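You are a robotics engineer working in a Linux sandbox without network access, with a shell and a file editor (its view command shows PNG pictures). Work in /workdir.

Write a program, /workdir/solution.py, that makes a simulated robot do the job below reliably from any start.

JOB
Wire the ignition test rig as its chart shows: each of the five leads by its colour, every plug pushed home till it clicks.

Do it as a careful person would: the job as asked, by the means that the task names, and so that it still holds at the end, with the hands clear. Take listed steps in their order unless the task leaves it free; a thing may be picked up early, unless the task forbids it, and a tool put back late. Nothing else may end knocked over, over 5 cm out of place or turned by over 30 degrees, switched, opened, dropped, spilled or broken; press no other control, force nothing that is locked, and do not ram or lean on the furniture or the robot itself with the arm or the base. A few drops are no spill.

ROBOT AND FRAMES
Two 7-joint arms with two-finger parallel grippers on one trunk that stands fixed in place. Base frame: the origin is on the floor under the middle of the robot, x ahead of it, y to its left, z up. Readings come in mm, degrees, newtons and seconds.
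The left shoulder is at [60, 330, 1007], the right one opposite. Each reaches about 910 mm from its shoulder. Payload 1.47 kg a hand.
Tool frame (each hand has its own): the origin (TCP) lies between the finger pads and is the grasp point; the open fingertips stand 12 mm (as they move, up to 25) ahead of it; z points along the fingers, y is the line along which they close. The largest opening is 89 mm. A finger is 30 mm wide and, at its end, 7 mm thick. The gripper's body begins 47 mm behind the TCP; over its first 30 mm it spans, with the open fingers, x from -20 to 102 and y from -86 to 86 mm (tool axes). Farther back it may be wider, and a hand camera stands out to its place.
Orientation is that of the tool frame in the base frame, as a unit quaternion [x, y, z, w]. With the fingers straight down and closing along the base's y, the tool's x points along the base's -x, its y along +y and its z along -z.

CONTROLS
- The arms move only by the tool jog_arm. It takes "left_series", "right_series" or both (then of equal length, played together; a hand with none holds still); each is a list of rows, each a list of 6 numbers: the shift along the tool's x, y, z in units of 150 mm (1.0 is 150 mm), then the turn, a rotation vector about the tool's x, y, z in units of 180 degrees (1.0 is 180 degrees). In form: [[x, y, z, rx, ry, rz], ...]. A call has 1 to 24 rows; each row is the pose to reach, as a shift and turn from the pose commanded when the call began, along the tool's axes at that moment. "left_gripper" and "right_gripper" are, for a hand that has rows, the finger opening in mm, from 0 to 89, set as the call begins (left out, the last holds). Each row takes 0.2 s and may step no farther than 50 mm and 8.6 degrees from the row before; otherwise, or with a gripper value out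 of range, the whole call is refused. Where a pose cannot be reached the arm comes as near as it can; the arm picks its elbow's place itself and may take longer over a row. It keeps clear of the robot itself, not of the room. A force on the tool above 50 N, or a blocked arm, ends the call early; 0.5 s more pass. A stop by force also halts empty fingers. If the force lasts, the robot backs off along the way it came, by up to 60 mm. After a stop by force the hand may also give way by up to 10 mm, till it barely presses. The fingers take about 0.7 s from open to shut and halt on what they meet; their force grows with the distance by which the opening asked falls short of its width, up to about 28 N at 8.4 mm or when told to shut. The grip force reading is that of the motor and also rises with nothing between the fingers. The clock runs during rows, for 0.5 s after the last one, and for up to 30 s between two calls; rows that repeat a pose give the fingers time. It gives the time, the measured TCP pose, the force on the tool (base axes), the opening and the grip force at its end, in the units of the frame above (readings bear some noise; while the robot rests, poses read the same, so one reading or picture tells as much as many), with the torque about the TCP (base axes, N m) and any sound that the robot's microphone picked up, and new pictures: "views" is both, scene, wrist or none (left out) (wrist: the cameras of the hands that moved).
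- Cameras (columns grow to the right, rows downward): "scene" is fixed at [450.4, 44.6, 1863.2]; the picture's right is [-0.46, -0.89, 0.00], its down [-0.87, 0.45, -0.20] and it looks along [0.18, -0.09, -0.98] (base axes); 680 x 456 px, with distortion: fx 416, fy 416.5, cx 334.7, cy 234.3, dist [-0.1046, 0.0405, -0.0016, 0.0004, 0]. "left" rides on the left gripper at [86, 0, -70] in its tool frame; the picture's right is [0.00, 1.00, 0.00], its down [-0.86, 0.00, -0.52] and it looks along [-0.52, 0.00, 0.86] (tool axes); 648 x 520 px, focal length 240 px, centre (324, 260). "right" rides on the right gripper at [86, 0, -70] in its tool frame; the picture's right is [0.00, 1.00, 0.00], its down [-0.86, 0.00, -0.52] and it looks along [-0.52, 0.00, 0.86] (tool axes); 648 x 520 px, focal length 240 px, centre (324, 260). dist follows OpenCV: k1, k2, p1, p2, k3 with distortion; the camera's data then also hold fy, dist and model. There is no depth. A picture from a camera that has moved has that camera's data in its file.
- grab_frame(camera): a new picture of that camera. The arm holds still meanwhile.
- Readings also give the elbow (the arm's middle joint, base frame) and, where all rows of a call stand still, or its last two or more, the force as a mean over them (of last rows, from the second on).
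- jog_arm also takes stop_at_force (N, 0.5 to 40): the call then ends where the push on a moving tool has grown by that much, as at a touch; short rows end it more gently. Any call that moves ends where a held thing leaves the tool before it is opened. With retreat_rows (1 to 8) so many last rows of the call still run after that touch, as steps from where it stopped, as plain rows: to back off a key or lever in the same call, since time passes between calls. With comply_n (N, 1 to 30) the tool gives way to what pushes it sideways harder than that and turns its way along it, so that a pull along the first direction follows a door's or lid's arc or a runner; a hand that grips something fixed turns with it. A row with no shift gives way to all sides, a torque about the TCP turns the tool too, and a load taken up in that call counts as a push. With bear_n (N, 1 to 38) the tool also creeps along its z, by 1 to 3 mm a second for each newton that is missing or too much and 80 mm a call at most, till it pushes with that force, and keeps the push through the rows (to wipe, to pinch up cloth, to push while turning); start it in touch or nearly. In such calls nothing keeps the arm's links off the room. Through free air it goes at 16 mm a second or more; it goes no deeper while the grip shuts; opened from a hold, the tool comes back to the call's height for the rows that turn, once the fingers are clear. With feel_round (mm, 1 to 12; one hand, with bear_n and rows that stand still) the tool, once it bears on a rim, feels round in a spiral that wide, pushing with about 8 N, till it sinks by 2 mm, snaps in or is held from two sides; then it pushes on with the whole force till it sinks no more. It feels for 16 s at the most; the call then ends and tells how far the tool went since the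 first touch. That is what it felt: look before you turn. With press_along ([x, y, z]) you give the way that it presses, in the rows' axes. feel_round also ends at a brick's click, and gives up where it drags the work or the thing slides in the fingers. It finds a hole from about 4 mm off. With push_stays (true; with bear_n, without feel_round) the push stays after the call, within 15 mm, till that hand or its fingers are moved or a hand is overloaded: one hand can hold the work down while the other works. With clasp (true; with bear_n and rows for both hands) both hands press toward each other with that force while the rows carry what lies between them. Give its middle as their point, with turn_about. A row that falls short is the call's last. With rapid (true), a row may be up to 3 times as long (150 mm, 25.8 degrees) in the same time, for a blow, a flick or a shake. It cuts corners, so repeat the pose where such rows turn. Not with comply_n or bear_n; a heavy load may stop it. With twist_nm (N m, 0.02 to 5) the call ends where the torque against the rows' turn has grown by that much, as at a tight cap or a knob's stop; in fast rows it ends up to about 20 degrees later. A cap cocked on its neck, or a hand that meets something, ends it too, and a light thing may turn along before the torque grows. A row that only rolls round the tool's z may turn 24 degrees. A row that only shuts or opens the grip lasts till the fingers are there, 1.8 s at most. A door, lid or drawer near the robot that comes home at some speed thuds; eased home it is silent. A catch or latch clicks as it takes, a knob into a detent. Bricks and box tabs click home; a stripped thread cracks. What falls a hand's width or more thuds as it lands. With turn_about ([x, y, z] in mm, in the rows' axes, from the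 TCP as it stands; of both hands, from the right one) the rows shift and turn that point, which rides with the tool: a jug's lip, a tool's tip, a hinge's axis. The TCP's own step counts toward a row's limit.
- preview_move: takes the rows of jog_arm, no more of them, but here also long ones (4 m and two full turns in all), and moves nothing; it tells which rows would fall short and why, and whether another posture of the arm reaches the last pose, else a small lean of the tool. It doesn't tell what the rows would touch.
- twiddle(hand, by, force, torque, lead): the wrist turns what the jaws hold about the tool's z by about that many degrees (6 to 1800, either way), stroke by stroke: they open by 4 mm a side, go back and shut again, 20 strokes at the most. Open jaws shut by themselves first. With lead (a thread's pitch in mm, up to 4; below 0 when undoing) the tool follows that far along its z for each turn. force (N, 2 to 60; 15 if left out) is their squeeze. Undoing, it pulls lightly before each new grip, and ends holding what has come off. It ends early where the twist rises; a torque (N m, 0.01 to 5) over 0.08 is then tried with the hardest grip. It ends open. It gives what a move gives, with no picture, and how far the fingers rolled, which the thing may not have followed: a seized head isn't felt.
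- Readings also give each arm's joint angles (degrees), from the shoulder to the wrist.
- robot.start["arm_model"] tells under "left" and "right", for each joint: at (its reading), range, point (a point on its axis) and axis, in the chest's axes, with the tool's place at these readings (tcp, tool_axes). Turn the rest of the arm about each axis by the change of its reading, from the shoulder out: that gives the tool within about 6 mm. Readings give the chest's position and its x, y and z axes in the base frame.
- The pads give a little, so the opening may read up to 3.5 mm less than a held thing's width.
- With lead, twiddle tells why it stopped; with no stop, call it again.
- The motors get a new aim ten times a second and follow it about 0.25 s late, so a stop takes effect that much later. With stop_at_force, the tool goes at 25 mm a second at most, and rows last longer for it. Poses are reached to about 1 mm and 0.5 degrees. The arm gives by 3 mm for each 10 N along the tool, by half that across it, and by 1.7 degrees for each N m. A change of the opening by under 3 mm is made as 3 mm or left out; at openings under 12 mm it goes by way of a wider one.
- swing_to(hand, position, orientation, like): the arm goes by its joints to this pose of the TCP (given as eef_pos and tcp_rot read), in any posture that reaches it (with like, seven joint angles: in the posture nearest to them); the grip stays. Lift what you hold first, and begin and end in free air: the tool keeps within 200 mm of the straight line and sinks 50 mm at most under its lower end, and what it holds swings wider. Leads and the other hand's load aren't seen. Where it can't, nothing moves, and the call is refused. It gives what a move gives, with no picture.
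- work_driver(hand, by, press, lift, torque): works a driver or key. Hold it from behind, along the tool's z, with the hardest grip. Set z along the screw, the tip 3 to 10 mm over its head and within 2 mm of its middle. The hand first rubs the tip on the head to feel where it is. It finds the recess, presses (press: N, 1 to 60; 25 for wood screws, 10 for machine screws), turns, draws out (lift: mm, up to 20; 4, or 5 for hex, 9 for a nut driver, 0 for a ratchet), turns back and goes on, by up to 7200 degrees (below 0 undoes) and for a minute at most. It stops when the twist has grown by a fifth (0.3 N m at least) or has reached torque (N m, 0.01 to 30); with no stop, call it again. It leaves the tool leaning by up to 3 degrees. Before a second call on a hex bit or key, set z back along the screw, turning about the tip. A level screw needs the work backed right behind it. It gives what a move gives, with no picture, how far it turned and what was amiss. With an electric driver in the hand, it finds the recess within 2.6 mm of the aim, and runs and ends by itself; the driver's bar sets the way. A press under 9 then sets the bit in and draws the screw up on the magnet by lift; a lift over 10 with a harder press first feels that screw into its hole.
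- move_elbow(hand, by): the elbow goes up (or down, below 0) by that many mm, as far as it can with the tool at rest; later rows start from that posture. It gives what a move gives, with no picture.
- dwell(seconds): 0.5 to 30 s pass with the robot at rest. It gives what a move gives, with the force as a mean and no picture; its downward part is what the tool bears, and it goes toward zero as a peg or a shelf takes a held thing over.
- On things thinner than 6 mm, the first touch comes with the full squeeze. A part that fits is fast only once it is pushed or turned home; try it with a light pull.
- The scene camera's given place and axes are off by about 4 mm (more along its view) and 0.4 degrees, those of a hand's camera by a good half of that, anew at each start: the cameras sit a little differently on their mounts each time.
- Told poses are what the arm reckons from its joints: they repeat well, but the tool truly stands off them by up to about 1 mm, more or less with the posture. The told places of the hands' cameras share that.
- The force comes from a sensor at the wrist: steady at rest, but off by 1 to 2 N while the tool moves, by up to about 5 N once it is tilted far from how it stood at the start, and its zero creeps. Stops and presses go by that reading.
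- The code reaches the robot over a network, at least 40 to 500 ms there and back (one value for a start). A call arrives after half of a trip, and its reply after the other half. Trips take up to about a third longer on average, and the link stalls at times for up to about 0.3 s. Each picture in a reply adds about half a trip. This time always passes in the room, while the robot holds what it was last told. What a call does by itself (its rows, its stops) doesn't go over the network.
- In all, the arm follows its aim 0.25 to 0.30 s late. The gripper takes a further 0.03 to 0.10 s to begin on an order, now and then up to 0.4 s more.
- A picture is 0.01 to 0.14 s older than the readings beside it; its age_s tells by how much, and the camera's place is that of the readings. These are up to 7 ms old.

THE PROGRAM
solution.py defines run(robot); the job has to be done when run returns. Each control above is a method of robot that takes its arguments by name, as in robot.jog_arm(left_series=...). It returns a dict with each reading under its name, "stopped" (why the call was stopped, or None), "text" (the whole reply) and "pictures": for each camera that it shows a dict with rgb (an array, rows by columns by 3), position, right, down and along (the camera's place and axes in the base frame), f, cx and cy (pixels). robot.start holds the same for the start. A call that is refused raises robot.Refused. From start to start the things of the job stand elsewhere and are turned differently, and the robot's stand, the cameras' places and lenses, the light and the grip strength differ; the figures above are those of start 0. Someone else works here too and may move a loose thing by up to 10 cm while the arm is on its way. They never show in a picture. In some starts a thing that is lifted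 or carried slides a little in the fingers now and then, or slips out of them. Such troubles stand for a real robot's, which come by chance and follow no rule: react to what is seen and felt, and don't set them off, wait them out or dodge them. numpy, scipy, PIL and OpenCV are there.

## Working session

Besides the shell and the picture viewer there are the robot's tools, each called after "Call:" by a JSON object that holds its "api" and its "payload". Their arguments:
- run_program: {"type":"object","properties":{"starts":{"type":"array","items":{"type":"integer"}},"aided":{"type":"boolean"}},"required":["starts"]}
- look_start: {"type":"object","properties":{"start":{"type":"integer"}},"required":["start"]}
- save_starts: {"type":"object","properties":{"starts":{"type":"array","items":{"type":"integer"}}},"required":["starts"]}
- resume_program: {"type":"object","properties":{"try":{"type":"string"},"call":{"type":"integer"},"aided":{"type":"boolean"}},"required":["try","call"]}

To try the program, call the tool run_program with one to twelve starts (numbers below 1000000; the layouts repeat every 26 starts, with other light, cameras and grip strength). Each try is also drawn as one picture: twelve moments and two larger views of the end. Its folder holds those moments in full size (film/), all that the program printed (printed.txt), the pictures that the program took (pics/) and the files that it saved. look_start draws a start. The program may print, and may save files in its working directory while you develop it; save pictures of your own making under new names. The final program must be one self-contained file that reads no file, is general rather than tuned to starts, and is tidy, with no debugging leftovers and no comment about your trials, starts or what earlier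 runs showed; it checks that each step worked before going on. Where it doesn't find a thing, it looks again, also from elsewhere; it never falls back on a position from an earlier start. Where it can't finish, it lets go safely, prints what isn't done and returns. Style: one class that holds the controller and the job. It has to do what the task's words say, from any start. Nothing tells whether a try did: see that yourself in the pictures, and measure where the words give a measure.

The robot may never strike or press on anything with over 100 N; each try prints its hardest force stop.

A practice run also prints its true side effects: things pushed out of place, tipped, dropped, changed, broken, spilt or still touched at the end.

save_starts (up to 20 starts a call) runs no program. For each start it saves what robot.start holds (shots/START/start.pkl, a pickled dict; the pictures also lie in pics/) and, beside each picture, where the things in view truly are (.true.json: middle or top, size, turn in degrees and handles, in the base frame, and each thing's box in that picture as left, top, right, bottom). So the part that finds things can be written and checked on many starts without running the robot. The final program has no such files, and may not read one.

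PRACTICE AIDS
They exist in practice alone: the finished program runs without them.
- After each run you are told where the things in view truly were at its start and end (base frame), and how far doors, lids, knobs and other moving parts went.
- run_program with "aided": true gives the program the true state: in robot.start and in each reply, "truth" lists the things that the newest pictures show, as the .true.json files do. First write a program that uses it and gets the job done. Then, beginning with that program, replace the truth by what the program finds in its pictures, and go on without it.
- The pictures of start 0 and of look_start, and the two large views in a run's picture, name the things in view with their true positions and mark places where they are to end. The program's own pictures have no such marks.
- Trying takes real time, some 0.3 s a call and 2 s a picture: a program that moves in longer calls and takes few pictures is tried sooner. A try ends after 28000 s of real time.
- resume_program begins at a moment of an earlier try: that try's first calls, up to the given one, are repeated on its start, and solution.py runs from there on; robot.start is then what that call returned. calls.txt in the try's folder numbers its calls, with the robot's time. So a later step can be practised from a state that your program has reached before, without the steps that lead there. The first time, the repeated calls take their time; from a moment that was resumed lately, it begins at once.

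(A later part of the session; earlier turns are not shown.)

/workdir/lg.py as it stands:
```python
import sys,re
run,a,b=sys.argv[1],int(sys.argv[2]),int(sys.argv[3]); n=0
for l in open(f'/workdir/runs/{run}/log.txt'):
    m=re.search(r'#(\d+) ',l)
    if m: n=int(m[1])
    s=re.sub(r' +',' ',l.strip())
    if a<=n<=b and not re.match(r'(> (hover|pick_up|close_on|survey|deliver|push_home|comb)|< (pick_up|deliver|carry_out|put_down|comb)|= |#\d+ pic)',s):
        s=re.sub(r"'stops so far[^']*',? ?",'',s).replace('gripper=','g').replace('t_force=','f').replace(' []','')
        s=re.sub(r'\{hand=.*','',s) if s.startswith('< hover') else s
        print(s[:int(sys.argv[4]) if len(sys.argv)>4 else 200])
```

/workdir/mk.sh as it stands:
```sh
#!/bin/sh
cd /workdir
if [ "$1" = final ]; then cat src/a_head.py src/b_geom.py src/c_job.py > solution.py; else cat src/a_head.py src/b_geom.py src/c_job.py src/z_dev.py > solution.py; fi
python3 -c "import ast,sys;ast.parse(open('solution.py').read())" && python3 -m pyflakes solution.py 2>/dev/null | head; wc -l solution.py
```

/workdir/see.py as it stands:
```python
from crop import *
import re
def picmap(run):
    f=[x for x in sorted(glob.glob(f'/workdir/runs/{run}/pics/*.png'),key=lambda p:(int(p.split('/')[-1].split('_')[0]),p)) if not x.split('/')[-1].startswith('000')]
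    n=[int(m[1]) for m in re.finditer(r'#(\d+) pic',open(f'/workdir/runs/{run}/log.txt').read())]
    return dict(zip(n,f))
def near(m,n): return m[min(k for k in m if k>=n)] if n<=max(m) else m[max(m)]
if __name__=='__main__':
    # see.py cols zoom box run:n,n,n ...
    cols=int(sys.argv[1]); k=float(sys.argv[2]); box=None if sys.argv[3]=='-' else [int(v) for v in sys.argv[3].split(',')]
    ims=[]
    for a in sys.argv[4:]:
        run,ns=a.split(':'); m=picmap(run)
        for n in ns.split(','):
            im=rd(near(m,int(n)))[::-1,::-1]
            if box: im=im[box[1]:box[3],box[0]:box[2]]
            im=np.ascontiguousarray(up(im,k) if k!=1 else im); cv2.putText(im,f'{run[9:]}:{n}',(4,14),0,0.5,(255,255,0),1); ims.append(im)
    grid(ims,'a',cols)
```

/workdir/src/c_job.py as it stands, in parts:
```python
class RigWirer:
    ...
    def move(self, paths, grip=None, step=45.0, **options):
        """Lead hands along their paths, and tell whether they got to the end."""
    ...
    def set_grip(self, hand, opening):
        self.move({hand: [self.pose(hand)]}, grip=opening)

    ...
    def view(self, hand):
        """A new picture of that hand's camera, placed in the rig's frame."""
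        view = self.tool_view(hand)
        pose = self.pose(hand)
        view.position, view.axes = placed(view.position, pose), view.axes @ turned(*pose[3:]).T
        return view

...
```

View /workdir/v/a.png

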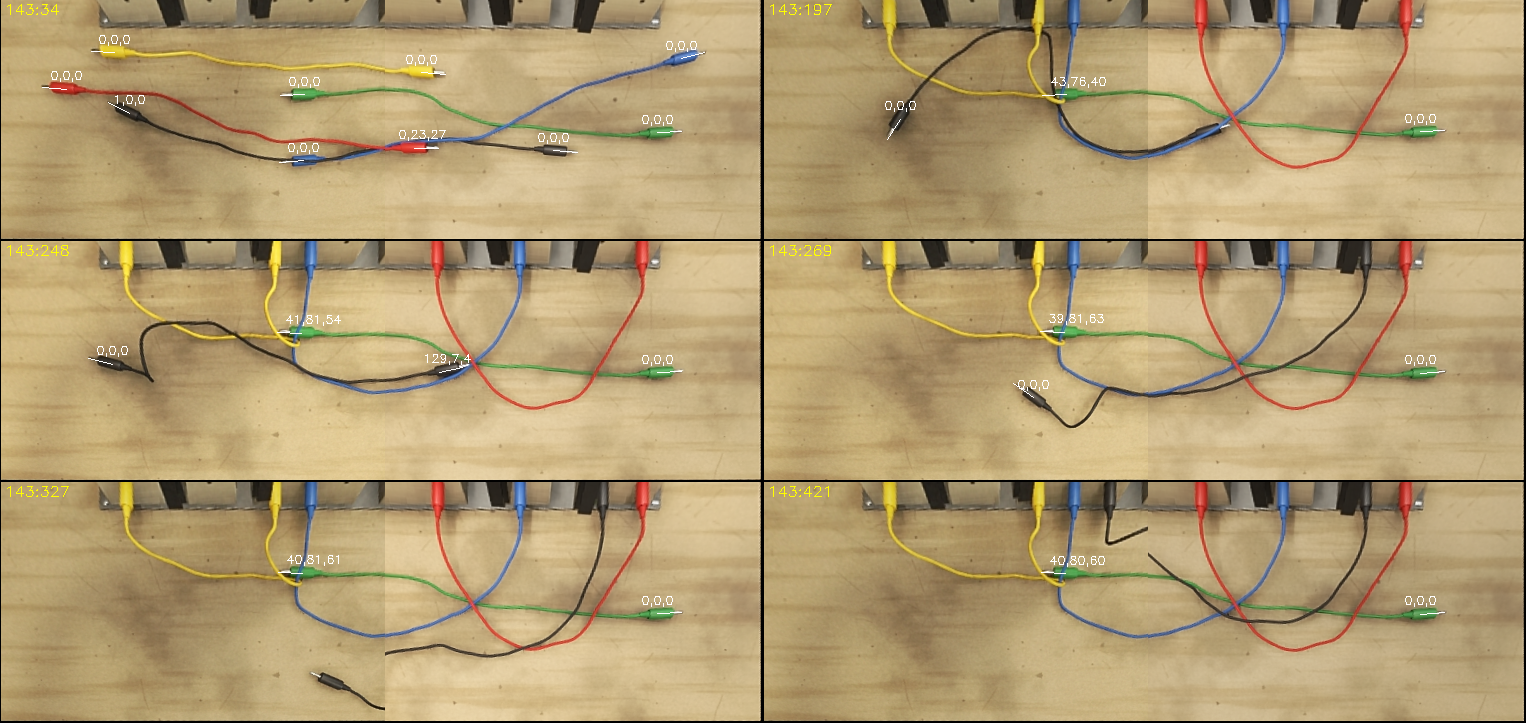

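```bash
cd /workdir && python3 lg.py 023_start143 196 300 200 | grep -v "^< survey" | grep -v "^> slacken\|^< slacken" | cut -c1-200
```

```text
#196 t462 l [-149.7 189.5 239.7 5.3 -0.1 0. ] F[0.2, 0.0, 0.0] o24.4 | r [-149.7 -189.5 240.3 -4.7 0.4 -0.2] F[0.2, -0.1, 0.1] o24.1 g24.0 g24.0
> carry_out [{plug=black(-119,308,147 q0.77 c[0, 0, 0]) hand=left socket=4 path=[] cost=42.9 chore=30.0}]
#199 t468 l [-113.3 305.8 103.6 146.7 0.1 -0.3] F[0.0, 0.1, -0.2] o24.4 | r [-324.9 -433.1 261.6 -10.2 -0.5 -0. ] F[0.1, -0.3, 0.3] o24.1 g24.0 g24.0
< hover [black(-120,308,142 q0.82 c[0, 1, 0]) 
#201 t470 l [-116. 303.6 45. 141.9 -0.2 0.3] F[0.1, 0.1, 0.0] o24.4 g24.0
#202 t472 l [-115.2 304.6 25.1 142. 0.3 -0.3] F[0.1, 0.1, 0.0] o24.4 f2.5
#203 t474 l [-115.1 304.6 25.1 142. 0.3 -0.3] F[0.1, 0.0, -0.1] o24.4
#204 t475 l [-115.1 304.6 25.1 142. 0.3 -0.3] F[0.1, 0.1, -0.1] o12.9 g0.0
< close_on [-6. 0. 19.1]
#205 t488 l [-118. 88.4 96.6 15.8 -0. -0.2] F[0.2, 0.1, -0.3] o12.9 f6
#206 t493 l [-45.5 62.2 56.1 -0. 0.2 -0.1] F[0.0, -0.1, -0.1] o12.9 f6
~ held_tilt [-2.8 True]
~ held_middle [-2.8 None] [-5.9 -0. 18.4]
#208 t494 l [-44.2 61.5 54.9 -0. 2.9 -0.1] F[0.1, 0.0, -0.2] o12.9 f6
#209 t496 l [-41.7 61.8 55. -0. 2.9 -0.1] F[0.0, 0.0, -0.4] o12.9 f6
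#210 t498 l [-32.8 62. 55.6 -0. 2.6 0.3] F[-0.5, 0.3, 0.4] o12.9 f6
#211 t500 l [-45.1 62.6 55.3 -0. 2.6 0.3] F[0.1, 0.0, -0.3] o12.9
~ held_tilt [-4.7 True]
~ held_middle [-4.7 [-32.8 62. 55.6 -0. 2.6 0.3]] [-3.1 -0. 15.9]
#213 t501 l [-41.3 61.8 53.1 -0. 4.5 -0.5] F[0.1, -0.1, -0.1] o12.9 f6
#214 t502 l [-38.9 62.1 51.9 -0. 4.9 -0.1] F[0.2, 0.0, -0.1] o12.9 f6
#215 t504 l [-35. 62. 51.5 -0. 4.4 0.3] F[-0.2, -0.1, -0.1] o12.9 f6
#216 t510 l [-27. 61.1 56. 0.7 2.6 1.1] F[-1.7, 0.3, 0.2] o12.9 bear_n=10 l_round=5 s_along=[-0.9967019405315356, 1.2206078411759006e-16, 0.08114950240556834] ['the left tool went since the first touc
#217 t512 l [-26.9 61.1 56.1 0.8 2.3 1.2] F[-1.1, 0.0, -0.6] o12.9 f21.262185280301722
#218 t516 l [-22.7 60.9 55.2 0.8 -0.7 1.8] F[-1.6, 1.0, -1.4] o12.9 f21.747003591385834
#219 t518 l [-40.8 60.8 55.6 0.8 -0.9 1.4] F[0.1, 0.0, -0.3] o12.9
~ held_tilt [-1.3 True]
~ held_middle [-0.0 [-32.8 62. 55.6 -0. 2.6 0.3]] [-3. -0. 16.3]
#221 t519 l [-40.2 62.3 53.5 0.1 0.2 0.1] F[0.2, -0.1, -0.3] o12.9 f6
#222 t520 l [-37.9 61.3 52.6 0.1 0.2 0.1] F[0.3, 0.0, -0.2] o12.9 f6
#223 t522 l [-32.9 61.6 52.4 0.1 -0.2 -0.2] F[0.1, -0.1, -0.2] o12.9 f6
#224 t527 l [-25.7 62. 56.8 0.2 -1.8 0. ] F[-0.8, 0.2, -0.5] o12.9 bear_n=10 l_round=5 s_along=[-1.0, 1.2246467991473532e-16, -0.0] ['the left tool went since the first touch: [7.2, 0.8, 4.8]', 'stopp
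#225 t529 l [-25.2 61.8 56.6 0.2 -2.3 0.1] F[-0.5, 0.1, -1.0] o12.9 f22.035634923900705
#226 t532 l [-21.4 61.6 55.5 0.2 -3.6 0.3] F[-4.3, 1.9, 1.3] o12.9 f21.877502783967817
#227 t534 l [-39.2 61.5 55.6 0.3 -4.4 0. ] F[0.3, 0.0, -0.2] o12.9
< push_home False
#228 t539 l [-121.9 62.7 94.2 -0.2 -0.2 -0.1] F[0.4, 0.1, -0.2] o12.9 f6
> put_down [left [-6. 0. 19.1] {middle=[-118. 310. 6.5] yaw=142.0 cost=1.8}]
#229 t552 l [-113.1 306.8 34.5 142.2 -0.1 -0.4] F[0.1, -0.1, -0.1] o12.9 f6
#230 t555 l [-113.1 305.9 25.2 142.2 -0. 0.1] F[0.1, 0.0, 0.3] o12.9 f3
#231 t557 l [-113.1 305.8 25.3 142.2 -0. 0.1] F[0.3, -0.2, 0.2] o21.5 g22.0
#232 t561 l [-112.9 305.7 115.2 142.2 -0. 0.1] F[0.3, 0.1, -0.2] o21.5 f4
#233 t563 l [-113.1 305.8 114.7 142.2 -0. 0.1] F[0.4, 0.1, -0.1] o88.8 g89.0
#234 t568 l [-150.4 190. 239.9 5.3 0.2 -0. ] F[0.2, -0.1, -0.1] o23.7 | r [-150.3 -189.9 240.3 -4.8 -0. 0. ] F[0.0, -0.3, -0.1] o24.1 g24.0 g24.0
> carry_out [{plug=green(-86,101,88 q0.62 c[38, 76, 54]) hand=left socket=1 path=[] cost=24.6 chore=3.0}]
#237 t572 l [-87.1 79.7 102.8 87.7 0.2 0.1] F[0.3, 0.2, 0.1] o23.7 | r [-323.9 -433.5 260.1 -10. 0.1 0. ] F[0.1, -0.3, 0.3] o24.1 g24.0 g24.0
< hover [green(-86,104,88 q0.72 c[43, 73, 73]) 
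#239 t573 l [-86.2 91.5 45.5 88.2 -0.2 0.4] F[0.1, 0.0, 0.1] o23.7 g24.0
#240 t575 l [-86. 91.1 37.5 88.2 0.2 -0.2] F[0.4, -0.3, 1.6] o24.1 f2.5
#241 t576 l [-85.6 91. 35.7 88.2 0.1 -0.4] F[1.0, -0.4, 2.1] o24.1 f2.5
#242 t578 l [-86.1 90.9 35.4 88.2 -0.1 -0.4] F[2.0, 0.0, 2.4] o24.1 g24.0
#243 t582 l [-86.4 91.3 114.1 88.2 -0.1 -0.2] F[0.0, 0.1, 0.0] o23.7 f4
#244 t584 l [-86.5 91.2 114.1 87.7 -0.2 -0.2] F[0.1, 0.0, 0.0] o88.4 g89.0
< close_on None
#245 t587 l [-150. 190.5 239.9 5.1 -0.2 -0.2] F[0.2, 0.1, -0.1] o24.4 | r [-149.9 -190. 239.6 -4.9 0.1 0.2] F[-0.1, -0.3, 0.0] o24.1 g24.0 g24.0
> spread_elbow [left]
#246 t589 l [-284.4 246.3 290.4 -0. 0.1 0. ] F[0.2, 0.0, 0.2] o24.4 hand=left
< spread_elbow None
#247 t591 l [-150.3 190.2 239.4 5. 0. 0.1] F[0.2, -0.1, -0.2] o24.4 g24.0
> carry_out [{plug=black(-134,-70,-77 q0.47 c[129, 6, 6]) hand=right socket=8 path=[] cost=30.2 chore=6.6}]
#250 t595 l [-324.8 405.8 260. 10.1 -0. 0. ] F[0.1, -0.1, -0.1] o24.4 | r [-137.3 -57.9 102.6 -77. -0.1 -0.1] F[0.2, -0.3, 0.3] o24.1 g24.0 g24.0
#252 t596 l [-324.6 406. 259.8 10.1 0. 0.1] F[0.2, -0.1, 0.1] o24.4 | r [-135. -66.9 103.7 -76.9 0.4 -0.1] F[-0.1, -0.4, 0.1] o24.1 g24.0 g24.0
< hover [black(-132,-80,-78 q0.72 c[114, 25, 49]) 
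#254 t598 r [-134.9 -67.2 44.8 -77.9 -0.2 0.1] F[0.1, -0.4, 0.1] o24.1 g24.0
#255 t600 r [-135. -67.5 29.6 -78.5 -0. -0.3] F[0.0, -0.3, 0.2] o24.1 f2.5
#256 t602 r [-135. -67.5 29.6 -78.5 -0. -0.3] F[0.2, -0.3, 0.3] o24.1
#257 t604 r [-135.2 -67.5 29.4 -78.5 0.4 -0.1] F[0.2, -0.2, 0.3] o12.9 g0.0
#258 t607 r [-134.3 -66.6 28.7 -78.5 0.4 -0.1] F[0.1, -0.5, 1.3] o12.9 f20
< close_on [-13. 0. 22.2]
#259 t623 r [ -51.5 -262.9 58.8 -0.1 0.2 -0.1] F[0.2, -0.1, 0.0] o12.9 f6
~ held_tilt [-0.6 True]
~ held_middle [-0.0 None] [-12.3 -0. 22.2]
#261 t625 r [ -49.3 -263.2 59.3 -0.1 0.2 -0.1] F[0.0, -0.2, 0.1] o12.9 f6
#262 t626 r [ -47.2 -262.6 59. 0.4 -0.1 0.3] F[0.0, 0.0, 0.3] o12.9 f6
#263 t629 r [ -34.5 -262.4 59.6 -0. -0.1 -0.3] F[2.7, 1.0, -0.9] o12.9 f6
#264 t632 r [ -25.7 -262.3 58.9 0.2 -0.7 -0.5] F[-1.6, 0.9, -0.2] o12.9 f19.98337937420033 ['heard: snap']
< push_home True
#265 t633 r [ -25.1 -263. 58.9 -0. -0.5 -0.2] F[0.3, -0.2, 0.3] o21.5 g22.0
#266 t637 r [ -28.5 -263.3 115.3 0.1 -0.5 -0.2] F[0.3, -0.4, 0.1] o21.5 f4
#267 t638 r [ -28.5 -263.3 115.3 0.1 -0.3 -0.2] F[0.2, -0.2, 0.2] o88.8 g89.0
#268 t641 l [-150.3 190.2 240.5 5.3 0.1 -0.1] F[0.1, 0.0, 0.0] o24.4 | r [-150.2 -189.7 239.7 -5.3 -0. 0.2] F[0.3, -0.1, 0.3] o24.4 g24.0 g24.0
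> carry_out [{plug=black(-166,142,53 q0.75 c[0, 0, 0]) hand=right socket=4 path=[] cost=8.2 chore=0.0}]
#271 t645 l [-323.4 406.5 260.2 9.5 0. 0.3] F[0.2, -0.1, 0.0] o24.4 | r [-174.2 131.7 102.5 53.2 -0.1 -0.1] F[0.0, -0.1, 0.2] o24.4 g24.0 g24.0
< hover [black(-167,142,53 q0.83 c[0, 0, 0]) 
#273 t646 r [-174.7 131.5 44.9 53.1 -0.1 -0.1] F[0.2, -0.3, 0.2] o24.4 g24.0
#274 t649 r [-174. 131.8 29.7 53.1 -0.1 -0.1] F[0.0, -0.1, 0.4] o24.4 f2.5
#275 t650 r [-173.9 131.8 29.7 53.1 -0.1 -0.1] F[-0.1, -0.2, 0.4] o24.4
#276 t651 r [-174. 131.8 29.7 52.9 -0.1 -0.1] F[0.1, -0.3, 0.4] o12.9 g0.0
#277 t655 r [-173.3 133.1 29.3 52.8 0.4 -0. ] F[-3.3, -4.8, 17.1] o12.9 f20
< close_on [-13. 0. 22.8]
#278 t656 r [-173.4 133.1 29.5 52.8 0.8 0. ] F[-0.1, -0.6, 0.5] o12.9 f6
> put_down [right [-13. 0. 22.8] {middle=[-178. 130. 6.5] yaw=52.8 cost=0.8}]
#279 t662 r [-185.8 120. 37. 52.7 -0.1 0.1] F[0.1, -0.3, 0.2] o12.9 f6
#280 t665 r [-185.5 120.1 29.2 52.7 -0.1 0.1] F[0.1, -0.4, 0.5] o12.9 f3
#281 t666 r [-185.5 120.1 29.2 52.7 -0.1 0.1] F[-0.1, -0.3, 0.3] o21.5 g22.0
#282 t671 r [-185.4 120.1 115. 52.7 -0.1 0.1] F[0.2, -0.3, 0.1] o21.5 f4
#283 t673 r [-185.4 120.1 114.9 52.7 -0.1 0.1] F[0.1, -0.3, 0.1] o88.8 g89.0
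#284 t675 l [-149.8 190.6 239.9 5.3 -0.1 -0.2] F[0.0, 0.1, 0.1] o24.4 | r [-149.9 -190.7 240. -4.7 0.2 0. ] F[0.2, -0.3, 0.2] o23.7 g24.0 g24.0
> carry_out [{plug=black(-177,129,55 q0.76 c[0, 0, 0]) hand=right socket=4 path=[] cost=18.5 chore=0.0}]
#287 t679 l [-323.7 406.3 260.7 9.6 0.2 0.1] F[0.2, -0.2, 0.2] o24.4 | r [-184.3 119.3 103.2 54.9 -0.3 0.2] F[0.1, -0.4, 0.2] o23.7 g24.0 g24.0
< hover [black(-177,131,55 q0.82 c[0, 0, 0]) 
#289 t681 r [-184.3 119.9 45.5 54.9 0.3 -0. ] F[0.2, -0.2, 0.2] o23.7 g24.0
#290 t683 r [-185.1 119.5 29.2 54.9 0.3 -0. ] F[0.3, -0.2, 0.2] o23.7 f2.5
#291 t684 r [-185.1 119.5 29.3 54.9 0.3 -0. ] F[0.3, -0.1, 0.1] o23.7
#292 t686 r [-185.1 119.5 29.3 55.4 0.3 -0. ] F[0.3, -0.4, 0.1] o12.9 g0.0
#293 t689 r [-183.8 121.1 28.8 55.3 0.7 0. ] F[-2.6, -4.3, 15.6] o12.9 f20
< close_on [-13. 0. 22.3]
#294 t691 r [-183.4 121. 29.1 55.3 1. -0. ] F[-0.3, -0.9, 1.3] o12.9 f6
> put_down [right [-13. 0. 22.3] {middle=[-193. 130. 6.5] yaw=55.3 cost=0.7}]
#295 t697 r [-200.9 119.9 36. 55.3 -0.1 -0.2] F[0.0, -0.4, -0.1] o12.9 f6
#296 t699 r [-200.2 119.6 29.2 55.3 0.2 0.3] F[0.3, -0.2, 0.5] o12.9 f3
#297 t701 r [-200.2 119.6 29.2 55.3 0.2 0.3] F[0.0, -0.3, 0.1] o21.5 g22.0
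#298 t705 r [-200.1 119. 115. 55.3 0.2 0.3] F[0.2, -0.4, 0.1] o21.5 f4
#299 t707 r [-200.1 119. 114.9 55.3 0. 0.3] F[0.3, -0.4, 0.0] o88.8 g89.0
#300 t710 l [-149.9 189.5 240.2 4.8 -0.1 -0.1] F[0.5, -0.1, 0.3] o24.4 | r [-149.8 -189.7 240.2 -4.9 -0.1 -0. ] F[0.2, -0.3, 0.0] o23.7 g24.0 g24.0
```

```bash
cd /workdir && python3 see.py 3 2 214,130,434,400 023_start143:207,212,220,527,532,541; grep -h -A8 "f20\b\|stop_at_force=20\|t_force=20 \|t_force=20$" runs/0{1[0-9],2[0-3]}_*/log.txt | grep -E "t_force=20( |$)|held_tilt|close_on|push_home" | cut -c1-150 | head -70
```

```text
      #159 t342 l [-224.1   94.    29.3   90.1   -0.    -0.2] F[-0.2, 0.5, 1.8] o12.9 t_force=20 
    < close_on [-6.   0.  22.8]
    > push_home [left blue [-6.   0.  22.8] 3 0]
      ~ held_tilt [] [0.2 False]
      #106 t208 l [-37.3 141.8  25.7   0.2   0.2  -0.1] F[-8.6, 4.4, 15.2] o12.4 t_force=20 
    < close_on [-6.   0.  19.2]
      #263 t607 r [-221.9  139.1   29.9  -51.1    0.1   -0.5] F[0.5, -0.2, 0.5] o12.8 t_force=20 
    < close_on [-6.   0.  23.4]
    > push_home [right yellow [-6.   0.  23.4] 2 30]
      ~ held_tilt [] [0.3 True]
      #385 t952 l [-228.4 -165.5   29.1   91.9    0.2    0.1] F[-0.2, 0.5, 1.7] o12.8 t_force=20 
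    < close_on [-6.   0.  22.6]
    > push_home [left red [-6.   0.  22.6] 6 -10]
      ~ held_tilt [] [-13.8 True]
      #306 t938 l [-242.5   96.9   28.9   48.2   -0.2   -0.1] F[-0.4, -0.3, 0.2] o12.7 t_force=20 
    < close_on [-13.    0.   22.4]
    > push_home [left blue [-13.    0.   22.4] 3 0]
      ~ held_tilt [] [-0.7 True]
      #325 t988 r [ -97.5 -234.8   28.1  -24.1    0.6   -0.2] F[-0.6, 0.1, 0.3] o12.7 t_force=20 
    < close_on [-13.    0.   21.6]
    > push_home [right blue [-13.    0.   21.6] 7 0]
      ~ held_tilt [] [-2.2 True]
      #125 t284 r [ -96.  -142.2   28.8  -75.4    0.3    0. ] F[-0.9, -0.5, 1.4] o12.7 t_force=20 
    < close_on [-13.    0.   22.3]
    > push_home [right green [-13.    0.   22.3] 5 0]
      ~ held_tilt [] [-0.6 True]
      #144 t331 l [-68.4 228.6  29.7 165.2  -0.1  -0.1] F[0.3, 0.3, 0.6] o12.7 t_force=20 
    < close_on [-6.   0.  23.2]
    > push_home [left green [-6.   0.  23.2] 1 0]
      ~ held_tilt [] [-1.4 True]
      #258 t607 r [-134.3  -66.6   28.7  -78.5    0.4   -0.1] F[0.1, -0.5, 1.3] o12.9 t_force=20 
    < close_on [-13.    0.   22.2]
    > push_home [right black [-13.    0.   22.2] 8 0]
      ~ held_tilt [] [-0.6 True]
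      #277 t655 r [-173.3  133.1   29.3   52.8    0.4   -0. ] F[-3.3, -4.8, 17.1] o12.9 t_force=20 
    < close_on [-13.    0.   22.8]
      #293 t689 r [-183.8  121.1   28.8   55.3    0.7    0. ] F[-2.6, -4.3, 15.6] o12.9 t_force=20 
    < close_on [-13.    0.   22.3]
      #335 t825 r [-224.5   57.6   28.6   64.9    0.7   -0.4] F[-1.9, -3.6, 17.0] o12.9 t_force=20 
    < close_on [-13.    0.   22.1]
      #351 t860 r [-226.8   45.6   28.8   62.6    0.6   -0.3] F[-2.4, -5.2, 17.6] o12.9 t_force=20 
    < close_on [-13.    0.   22.3]
      #392 t991 r [-222.9   59.9   28.7   64.6    0.6   -0.6] F[-2.1, -5.5, 16.8] o12.9 t_force=20 
    < close_on [-13.    0.   22.2]
      #408 t1026 r [-227.5   45.    28.7   64.1    0.2    0.1] F[0.0, -1.0, 1.4] o12.9 t_force=20 
    < close_on [-13.    0.   22.2]
    > push_home [right black [-13.    0.   22.2] 4 30]
      ~ held_tilt [] [15.6 False]
      #585 t1454 l [-236.   -32.9   29.5    0.2    0.8    0.2] F[-0.3, 0.4, 1.6] o12.9 t_force=20 ['stops so far: 4, the hardest at 73 N']
    < close_on [-13.   0.  23.]
    > push_home [left green [-13.   0.  23.] 1 0]
      ~ held_tilt [] [-1.1 True]
      #605 t1509 l [-254.8 -102.5   28.9  263.1    0.5    0.2] F[-0.1, 0.5, 1.7] o12.9 t_force=20 ['stops so far: 4, the hardest at 73 N']
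    < close_on [-13.    0.   22.4]
    > push_home [left green [-13.    0.   22.4] 5 -20]
      #649 t1623 r [-226.   -36.3   25.1  -82.8    0.     0.2] F[-1.3, -0.6, 12.5] o12.9 t_force=20 ['stops so far: 4, the hardest at 73 N']
    < close_on [-13.    0.   18.6]
      #689 t1765 r [-193.5  -54.5   28.8 -141.7    0.3    0.1] F[0.5, -0.4, 1.5] o12.9 t_force=20 ['stops so far: 4, the hardest at 73 N']
    < close_on [-13.    0.   22.3]
    > push_home [right green [-13.    0.   22.3] 5 20]
      ~ held_tilt [] [-0.2 True]
      #731 t1883 l [-207.2  -41.9   29.8  216.4    0.4    0.2] F[-0.5, 0.5, 1.5] o12.9 t_force=20 ['stops so far: 4, the hardest at 73 N']
    < close_on [-13.    0.   23.3]
    > push_home [left green [-13.    0.   23.3] 5 -20]
      ~ held_tilt [] [-1.7 True]
      #906 t2262 r [-220.   102.6   29.     0.1    0.5    0. ] F[-2.4, -5.7, 17.5] o12.9 t_force=20 ['stops so far: 4, the hardest at 73 N']
    < close_on [-13.    0.   22.5]
      #922 t2296 r [-221.6  102.1   29.6   -6.8    0.5   -0.4] F[0.6, -0.7, 0.9] o12.9 t_force=20 ['stops so far: 4, the hardest at 73 N']
    < close_on [-13.    0.   23.1]
      #941 t2372 r [-221.6  104.9   28.6  -21.1    0.1    0.7] F[-1.9, -3.0, 16.0] o12.9 t_force=20 ['stops so far: 4, the hardest at 73 N']
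```

View /workdir/v/a.png

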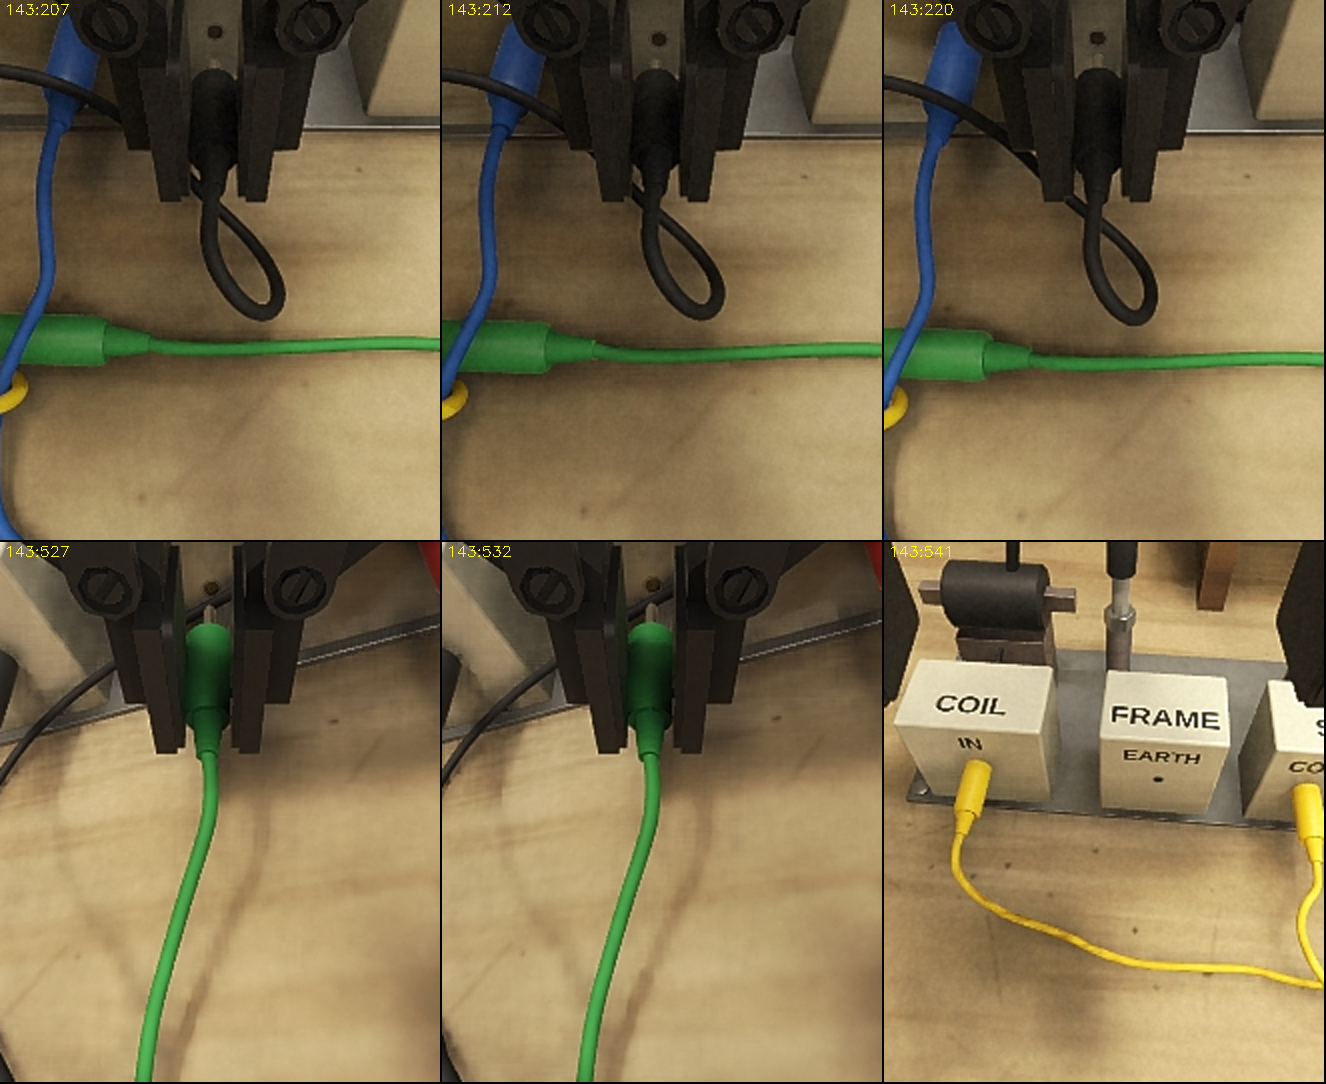

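```bash
cd /workdir && python3 lg.py 023_start143 399 419 200 | grep -v "^< survey" | cut -c1-170;  python3 lg.py 023_start143 487 508 260 | grep -v "^< survey" | cut -c1-260; python3 see.py 3 1 - 023_start143:421,488,489,491,508,509
```

```text
#399 t1012 l [-150.8 189.6 240.4 4.9 0.2 -0. ] F[0.4, -0.2, 0.1] o23.7 | r [-149.5 -190.5 240. -4.7 -0. 0.1] F[0.2, -0.3, -0.2] o23.7 g24.0 g24.0
> carry_out [{plug=black(-223,55,63 q0.76 c[35, 0, 0]) hand=right socket=4 path=[] cost=22.8 chore=0.0}]
#402 t1016 l [-324.6 406.1 260.4 9.9 -0. -0.1] F[0.3, -0.3, 0.2] o23.7 | r [-227.7 44.5 103.2 62.6 -0.2 0.3] F[0.3, -0.6, 0.2] o23.7 g24.0 g24.0
< hover [black(-223,56,64 q0.84 c[0, 0, 0]) 
#404 t1018 r [-228.7 43.5 45.2 64.1 0.2 -0.1] F[0.4, -0.3, 0.0] o23.7 g24.0
#405 t1020 r [-228.4 44.1 28.9 64.1 0.2 -0.1] F[0.4, -0.5, 0.0] o23.7 f2.5
#406 t1021 r [-228.4 44.1 28.9 64.1 0.2 -0.1] F[0.3, -0.5, 0.0] o23.7
#407 t1023 r [-228.3 44.2 29. 64.1 -0.2 0.1] F[0.1, -0.2, 0.2] o12.9 g0.0
#408 t1026 r [-227.5 45. 28.7 64.1 0.2 0.1] F[0.0, -1.0, 1.4] o12.9 f20
< close_on [-13. 0. 22.2]
#409 t1037 r [-85.2 51.8 73.1 -0.1 0.1 30. ] F[-0.5, 0.1, 0.7] o12.9 f6
#410 t1040 r [-52.5 50.7 55.7 -0.2 -0.1 30. ] F[-0.2, 0.0, 0.8] o12.9 f6
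~ held_tilt [15.6 False]
~ held_middle [0.0 None] [-12.3 -0. 22.2]
#412 t1041 r [-48.8 51.3 55.8 0.4 0.1 30. ] F[-0.3, 0.2, 0.6] o12.9 f6
#413 t1042 r [-47.3 51.4 56.8 -0.2 -0.1 30. ] F[-0.1, 0.1, 0.6] o12.9 f6
#414 t1045 r [-35.7 50.8 56.5 0.2 -0.1 30.3] F[2.3, 2.5, 0.1] o12.9 f6
#415 t1048 r [-30.7 52. 55. 0.1 -0.6 29.5] F[-0.4, 2.3, 0.5] o12.9 f19.601470906406714
#416 t1052 r [-27.5 52.4 54.3 -0. 1.3 29.4] F[-1.7, 0.5, 1.5] o12.9 f20.612532722737335 ['heard: snap']
< push_home True
#417 t1054 r [-27.5 52.4 54.4 0.2 1.2 29.5] F[-0.1, 0.2, 0.7] o21.5 g22.0
#418 t1057 r [-29.7 23.5 106.4 0.2 1.2 29.5] F[-0.1, 0.3, 0.7] o21.5 f4
#419 t1059 r [-29.7 23.5 106.3 0.2 1.2 29.5] F[-0.1, 0.2, 0.8] o88.8 g89.0
#487 t1206 l [-149.6 190.1 240.5 4.8 0. 0.1] F[0.4, -0.1, 0.2] o23.7 | r [-150. -190. 240. -5.1 -0.1 0.1] F[0.2, -0.6, -0.2] o24.1 g24.0 g24.0
> carry_out [{plug=green(-89,28,132 q0.78 c[0, 0, 0]) hand=left socket=1 path=[] cost=33.4 chore=4.2}]
#490 t1211 l [-79.9 18.9 103.6 131.9 0.1 0.3] F[0.5, -0.3, 0.1] o23.7 | r [-323.4 -434.3 260.2 -10. 0. -0.2] F[0.2, -0.6, -0.4] o24.1 g24.0 g24.0
< hover [green(-88,28,132 q0.88 c[139, 0, 0]) 
#492 t1213 l [-79.8 17.9 44.8 131.9 0.1 -0.2] F[0.4, -0.2, 0.3] o23.7 g24.0
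#493 t1215 l [-80.2 18.7 29.3 131.9 0.1 -0.2] F[0.3, 0.0, 0.2] o23.7 f2.5
#494 t1216 l [-80.1 18.7 29.4 131.9 0.1 -0.2] F[0.4, -0.1, 0.3] o23.7
#495 t1218 l [-79.5 18.9 29.2 132.1 -0.1 -0. ] F[0.5, -0.2, 0.2] o12.9 g0.0
< close_on [-13. 0. 22.7]
#496 t1227 l [-99.3 111.4 96.4 61.7 -0.6 -0.3] F[1.3, -2.6, -0.9] o12.9 f6
> slacken [left]
#497 t1229 l [-83.6 80.9 96.4 61.9 -0.5 -0.2] F[0.3, 0.0, 0.1] o12.9 f7.906888370749726
< slacken None
> put_down [left [-13. 0. 22.7] {middle=[-88. 10. 6.5] yaw=132.1 cost=2.4}]
#498 t1236 l [-78.3 0.3 37.6 132.2 -0.1 -0. ] F[0.5, -0.1, 0.2] o12.9 f6
#499 t1239 l [-79.4 0.8 29. 132.2 -0.1 -0. ] F[0.4, 0.0, 0.9] o12.9 f3
#500 t1240 l [-79.4 0.8 29. 132.2 -0.1 -0. ] F[0.4, -0.2, 0.4] o21.8 g22.0
#501 t1245 l [-79.7 0.9 114.7 132.1 -0.1 -0. ] F[0.5, 0.0, -0.3] o21.8 f4
#502 t1246 l [-79.6 0.9 114.3 132.2 -0. 0.1] F[0.3, -0.1, -0.3] o88.8 g89.0
#503 t1250 l [-120.5 75.4 150.4 64.1 -1.2 2.4] F[5.9, -11.1, -10.4] o30.7 | r [-148.8 -190.4 239.9 -5.2 -0.2 -0.1] F[0.1, -0.5, -0.2] o24.1 g24.0 g24.0 ['stopped in row 10 (left hand): the force on the tool passed its limit at 73 N (the readings are from after
#504 t1253 l [-121.7 73.3 145.6 63.6 -1.5 3.6] F[2.3, -0.8, -7.4] o88.1 | r [-149.4 -190.5 240. -5.2 -0.2 -0.1] F[0.3, -0.7, -0.2] o88.8 g89.0 g89.0
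#505 t1255 l [-127.8 77.6 150.9 49.4 -1.4 3. ] F[7.9, -12.5, -12.3] o32.6 | r [-149.6 -189.7 239.5 -5.2 -0.3 -0.1] F[0.3, -0.4, 0.0] o23.7 g24.0 g24.0 ['stopped in row 4 (left hand): the force on the tool passed its limit at 70 N (the readings are from after t
> spread_elbow [left]
#506 t1256 l [-148.6 83.8 145.8 41.5 -5.6 5.2] F[16.6, -20.9, -19.5] o42.2 hand=left ['stopped (left hand): the force on the tool passed its limit at 60 N (the readings are from after the stop); the commanded pose is now the measured one']
< spread_elbow None
#507 t1258 l [-146.9 91. 153.1 37.5 -5.3 4.6] F[3.3, 0.7, 1.2] o30.7 g24.0 ['heard: pop', 'stopped in row 2 (left hand): the force on the tool passed its limit at 62 N (the readings are from after the stop); the commanded pose is now the measured one']
#508 t1259 l [-149.7 89.9 149.4 37.5 -5.6 4.5] F[0.2, -0.2, 0.1] o88.8 g89.0
```

View /workdir/v/a.png

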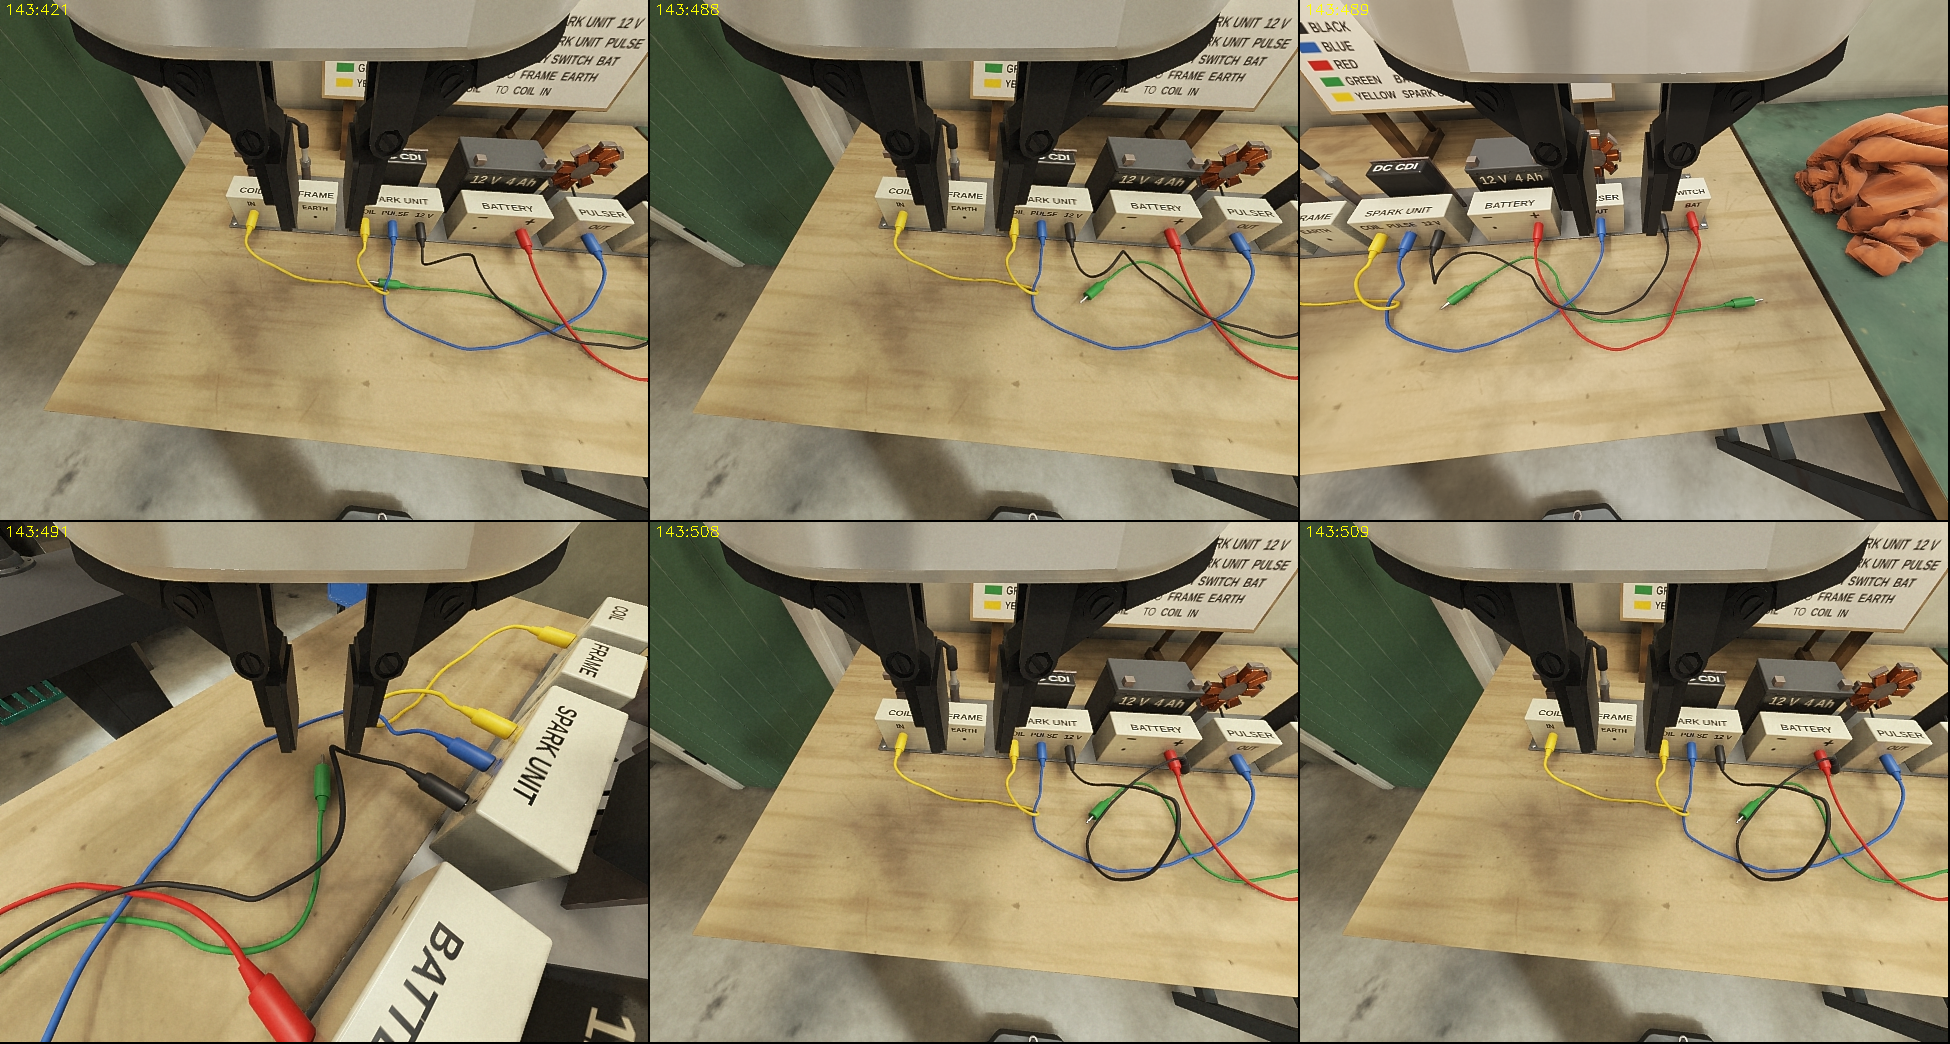

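```bash
cd /workdir && cat mkres.py; sed -n '495,512p' runs/023_start143/calls.txt | cut -c1-150; grep -n "^#50[0-9]" runs/023_start143/log.txt | cut -c1-60
```

```text
"""mkres.py run call [codefile]: dev build that restores the controller's state at that call."""
import sys,re,os,numpy as np
run,call=sys.argv[1],int(sys.argv[2]); code=open(sys.argv[3]).read() if len(sys.argv)>3 else 'w.wire()\nw.move({hand: [w.parked(hand)] for hand in SIDES})'
txt=open(f'/workdir/runs/{run}/log.txt').read(); cal=txt.split('< calibrate')[1].split('\n>')[0]
f=np.array(re.search(r'array\(\[(.*?)\]',cal,re.S)[1].replace('\n','').split(','),float)
org={h:[float(v) for v in re.search(h+r"': array\(\[(.*?)\]",cal)[1].split(',')] for h in('left','right')}
seated=[]; yaw={'l':0,'r':0}; sock=None
for l in txt.split('\n'):
    m=re.search(r'#(\d+) ',l)
    if m and int(m[1])>call: break
    for h,p in re.findall(r' ([lr]) \[(.*?)\] F',l): yaw[h]=float(p.split()[3])
    if '= seated' in l: seated=eval(re.search(r'\[.*?\]',l)[0])
    if '> carry_out' in l: sock=int(re.search(r'socket=(\d+)',l)[1])
    if '< push_home True' in l: seated=seated+[sock]
os.system('/workdir/mk.sh >/dev/null')
open('/workdir/solution.py','a').write(f'''
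def run(robot):
    global _LOG
    _LOG = open('log.txt', 'w'); r = _Robot(robot); w = RigWirer(r); r.w = w
    w.origin = {{h: np.array(v) for h, v in {org}.items()}}; w.rig_yaw = {float(cal.split()[-1])}
    w.mount = dict(left=np.array({f[7:13].tolist()}), right=np.array({f[16:22].tolist()}))
    w.wrist_yaw = dict(left={yaw['l']}, right={yaw['r']}); w.seated = set({seated})
    w.chart = tuple("yellow green yellow blue black green red blue black red".split())
    try:
'''+''.join('        '+l+'\n' for l in code.split('\n'))+'''    except Exception: _log(traceback.format_exc()); print(traceback.format_exc()[-600:])
    print('seated', len(w.seated))
''')
print(seated,yaw)
495 1217.8 s jog_arm
496 1226.8 s jog_arm
497 1229.2 s jog_arm
498 1236.0 s jog_arm
499 1238.7 s jog_arm
500 1240.1 s jog_arm
501 1244.7 s jog_arm
502 1246.5 s jog_arm
503 1250.0 s jog_arm
504 1253.1 s jog_arm
505 1255.4 s jog_arm
506 1256.5 s swing_to
507 1257.5 s jog_arm
508 1259.1 s jog_arm
509 1261.3 s jog_arm
510 1261.4 s grab_frame
511 1261.7 s grab_frame
512 1265.6 s jog_arm
```

```bash
cd /workdir && cat > /tmp/e1.py <<'E'
w.view('left')
w.move({'right':[np.array([-200,-230,110,75,55,0.])]}, 89)
w.view('right')
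ok=w.move({'left':[np.array([-150,190,240,5,0,0.])]}, 24, step=25, stop_at_force=6)
w.view('left'); w.view('right')
w.set_grip('left',89)
w.view('left'); w.view('right')
E
python3 mkres.py 023_start143 502 /tmp/e1.py
```

```text
[0, 2, 3, 4, 6, 7, 8, 9] {'l': 132.2, 'r': -10.0}
```

Call:
{"api": "resume_program", "payload": {"try": "023_start143", "call": 502}}

```text
start 143: the program ran to its end; ended at 1256 s after 9 calls; force stops 0; side effects: black lead is still touched; picture: runs/024_start143/film.png
truly, at the start (base frame, mm): black lead middle [570.0, 70.0, 746.0]; black plug middle [613.0, 334.0, 746.0], turned -27.0 degrees; black plug middle [566.0, -201.0, 746.0], turned 174.0 degrees; blue lead middle [606.0, -124.0, 744.0]; blue plug middle [553.0, 116.0, 747.0], turned 5.0 degrees; blue plug middle [681.0, -359.0, 746.0], turned 15.0 degrees; red lead middle [600.0, 193.0, 744.0]; red plug middle [642.0, 412.0, 746.0], turned -4.0 degrees; red plug middle [569.0, -28.0, 747.0], turned -152.0 degrees; green lead middle [613.0, -106.0, 742.0]; green plug middle [635.0, 117.0, 746.0], turned 2.0 degrees; green plug middle [589.0, -330.0, 746.0], turned -176.0 degrees; yellow lead middle [676.0, 157.0, 743.0]; yellow plug middle [687.0, 351.0, 746.0], turned -4.0 degrees; yellow plug middle [663.0, -37.0, 746.0], turned 176.0 degrees
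truly, at the end (base frame, mm): black lead middle [671.0, -40.0, 844.0]; black plug middle [711.0, 76.0, 780.0], turned -81.0 degrees; black plug middle [712.0, -249.0, 777.0], turned 89.0 degrees; blue lead middle [607.0, -3.0, 752.0]; blue plug middle [712.0, 115.0, 777.0], turned -91.0 degrees; blue plug middle [712.0, -158.0, 777.0], turned 93.0 degrees; red lead middle [604.0, -176.0, 755.0]; red plug middle [712.0, -67.0, 777.0], turned -91.0 degrees; red plug middle [712.0, -294.0, 777.0], turned 90.0 degrees; green lead middle [613.0, -113.0, 743.0]; green plug middle [638.0, 35.0, 747.0], turned 46.0 degrees; green plug middle [591.0, -303.0, 747.0], turned -1.0 degrees; yellow lead middle [646.0, 204.0, 757.0]; yellow plug middle [712.0, 320.0, 777.0], turned -91.0 degrees; yellow plug middle [712.0, 155.0, 777.0], turned -90.0 degrees; orange shop t-shirt middle [758.0, -616.0, 784.0], its own corners (two of the hem, then the upper outer ends) [[750.0, -523.0, 743.0], [776.0, -627.0, 742.0], [629.0, -536.0, 752.0], [817.0, -548.0, 741.0]], the middle of its top edge [726.0, -727.0, 745.0], 12% lying open
seated 8
```

```bash
cd /workdir && cat runs/024_start143/log.txt | cut -c1-220; ls runs/024_start143/pics; python3 see.py 3 1 - 024_start143:1,5,7,3,6,9
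```

```text
#1 pic left
#2 t1250 r [-246.2 -305.4  165.3   43.5   34.8    0.2] F[-0.2, -0.2, 0.7] o88.8 gripper=89.0 ['right hand out of reach, approached as far as the arm can: row 14 (row 14: joint 7 at its end (1 is at the shoulder); short b
#3 pic right
#4 t1254 l [-97.1  52.1 145.9  98.    0.1  -0.1] F[2.0, -0.8, -3.9] o24.8 t_force=6 gripper=24.0 
#5 pic left
#6 pic right
#7 t1256 l [-98.   51.  143.6  98.   -0.3   0.9] F[0.6, -1.7, -7.2] o87.3 gripper=89.0 
#8 pic left
#9 pic right
559_left.json
559_left.png
561_right.json
561_right.png
563_left.json
563_left.png
564_right.json
564_right.png
566_left.json
566_left.png
567_right.json
567_right.png
```

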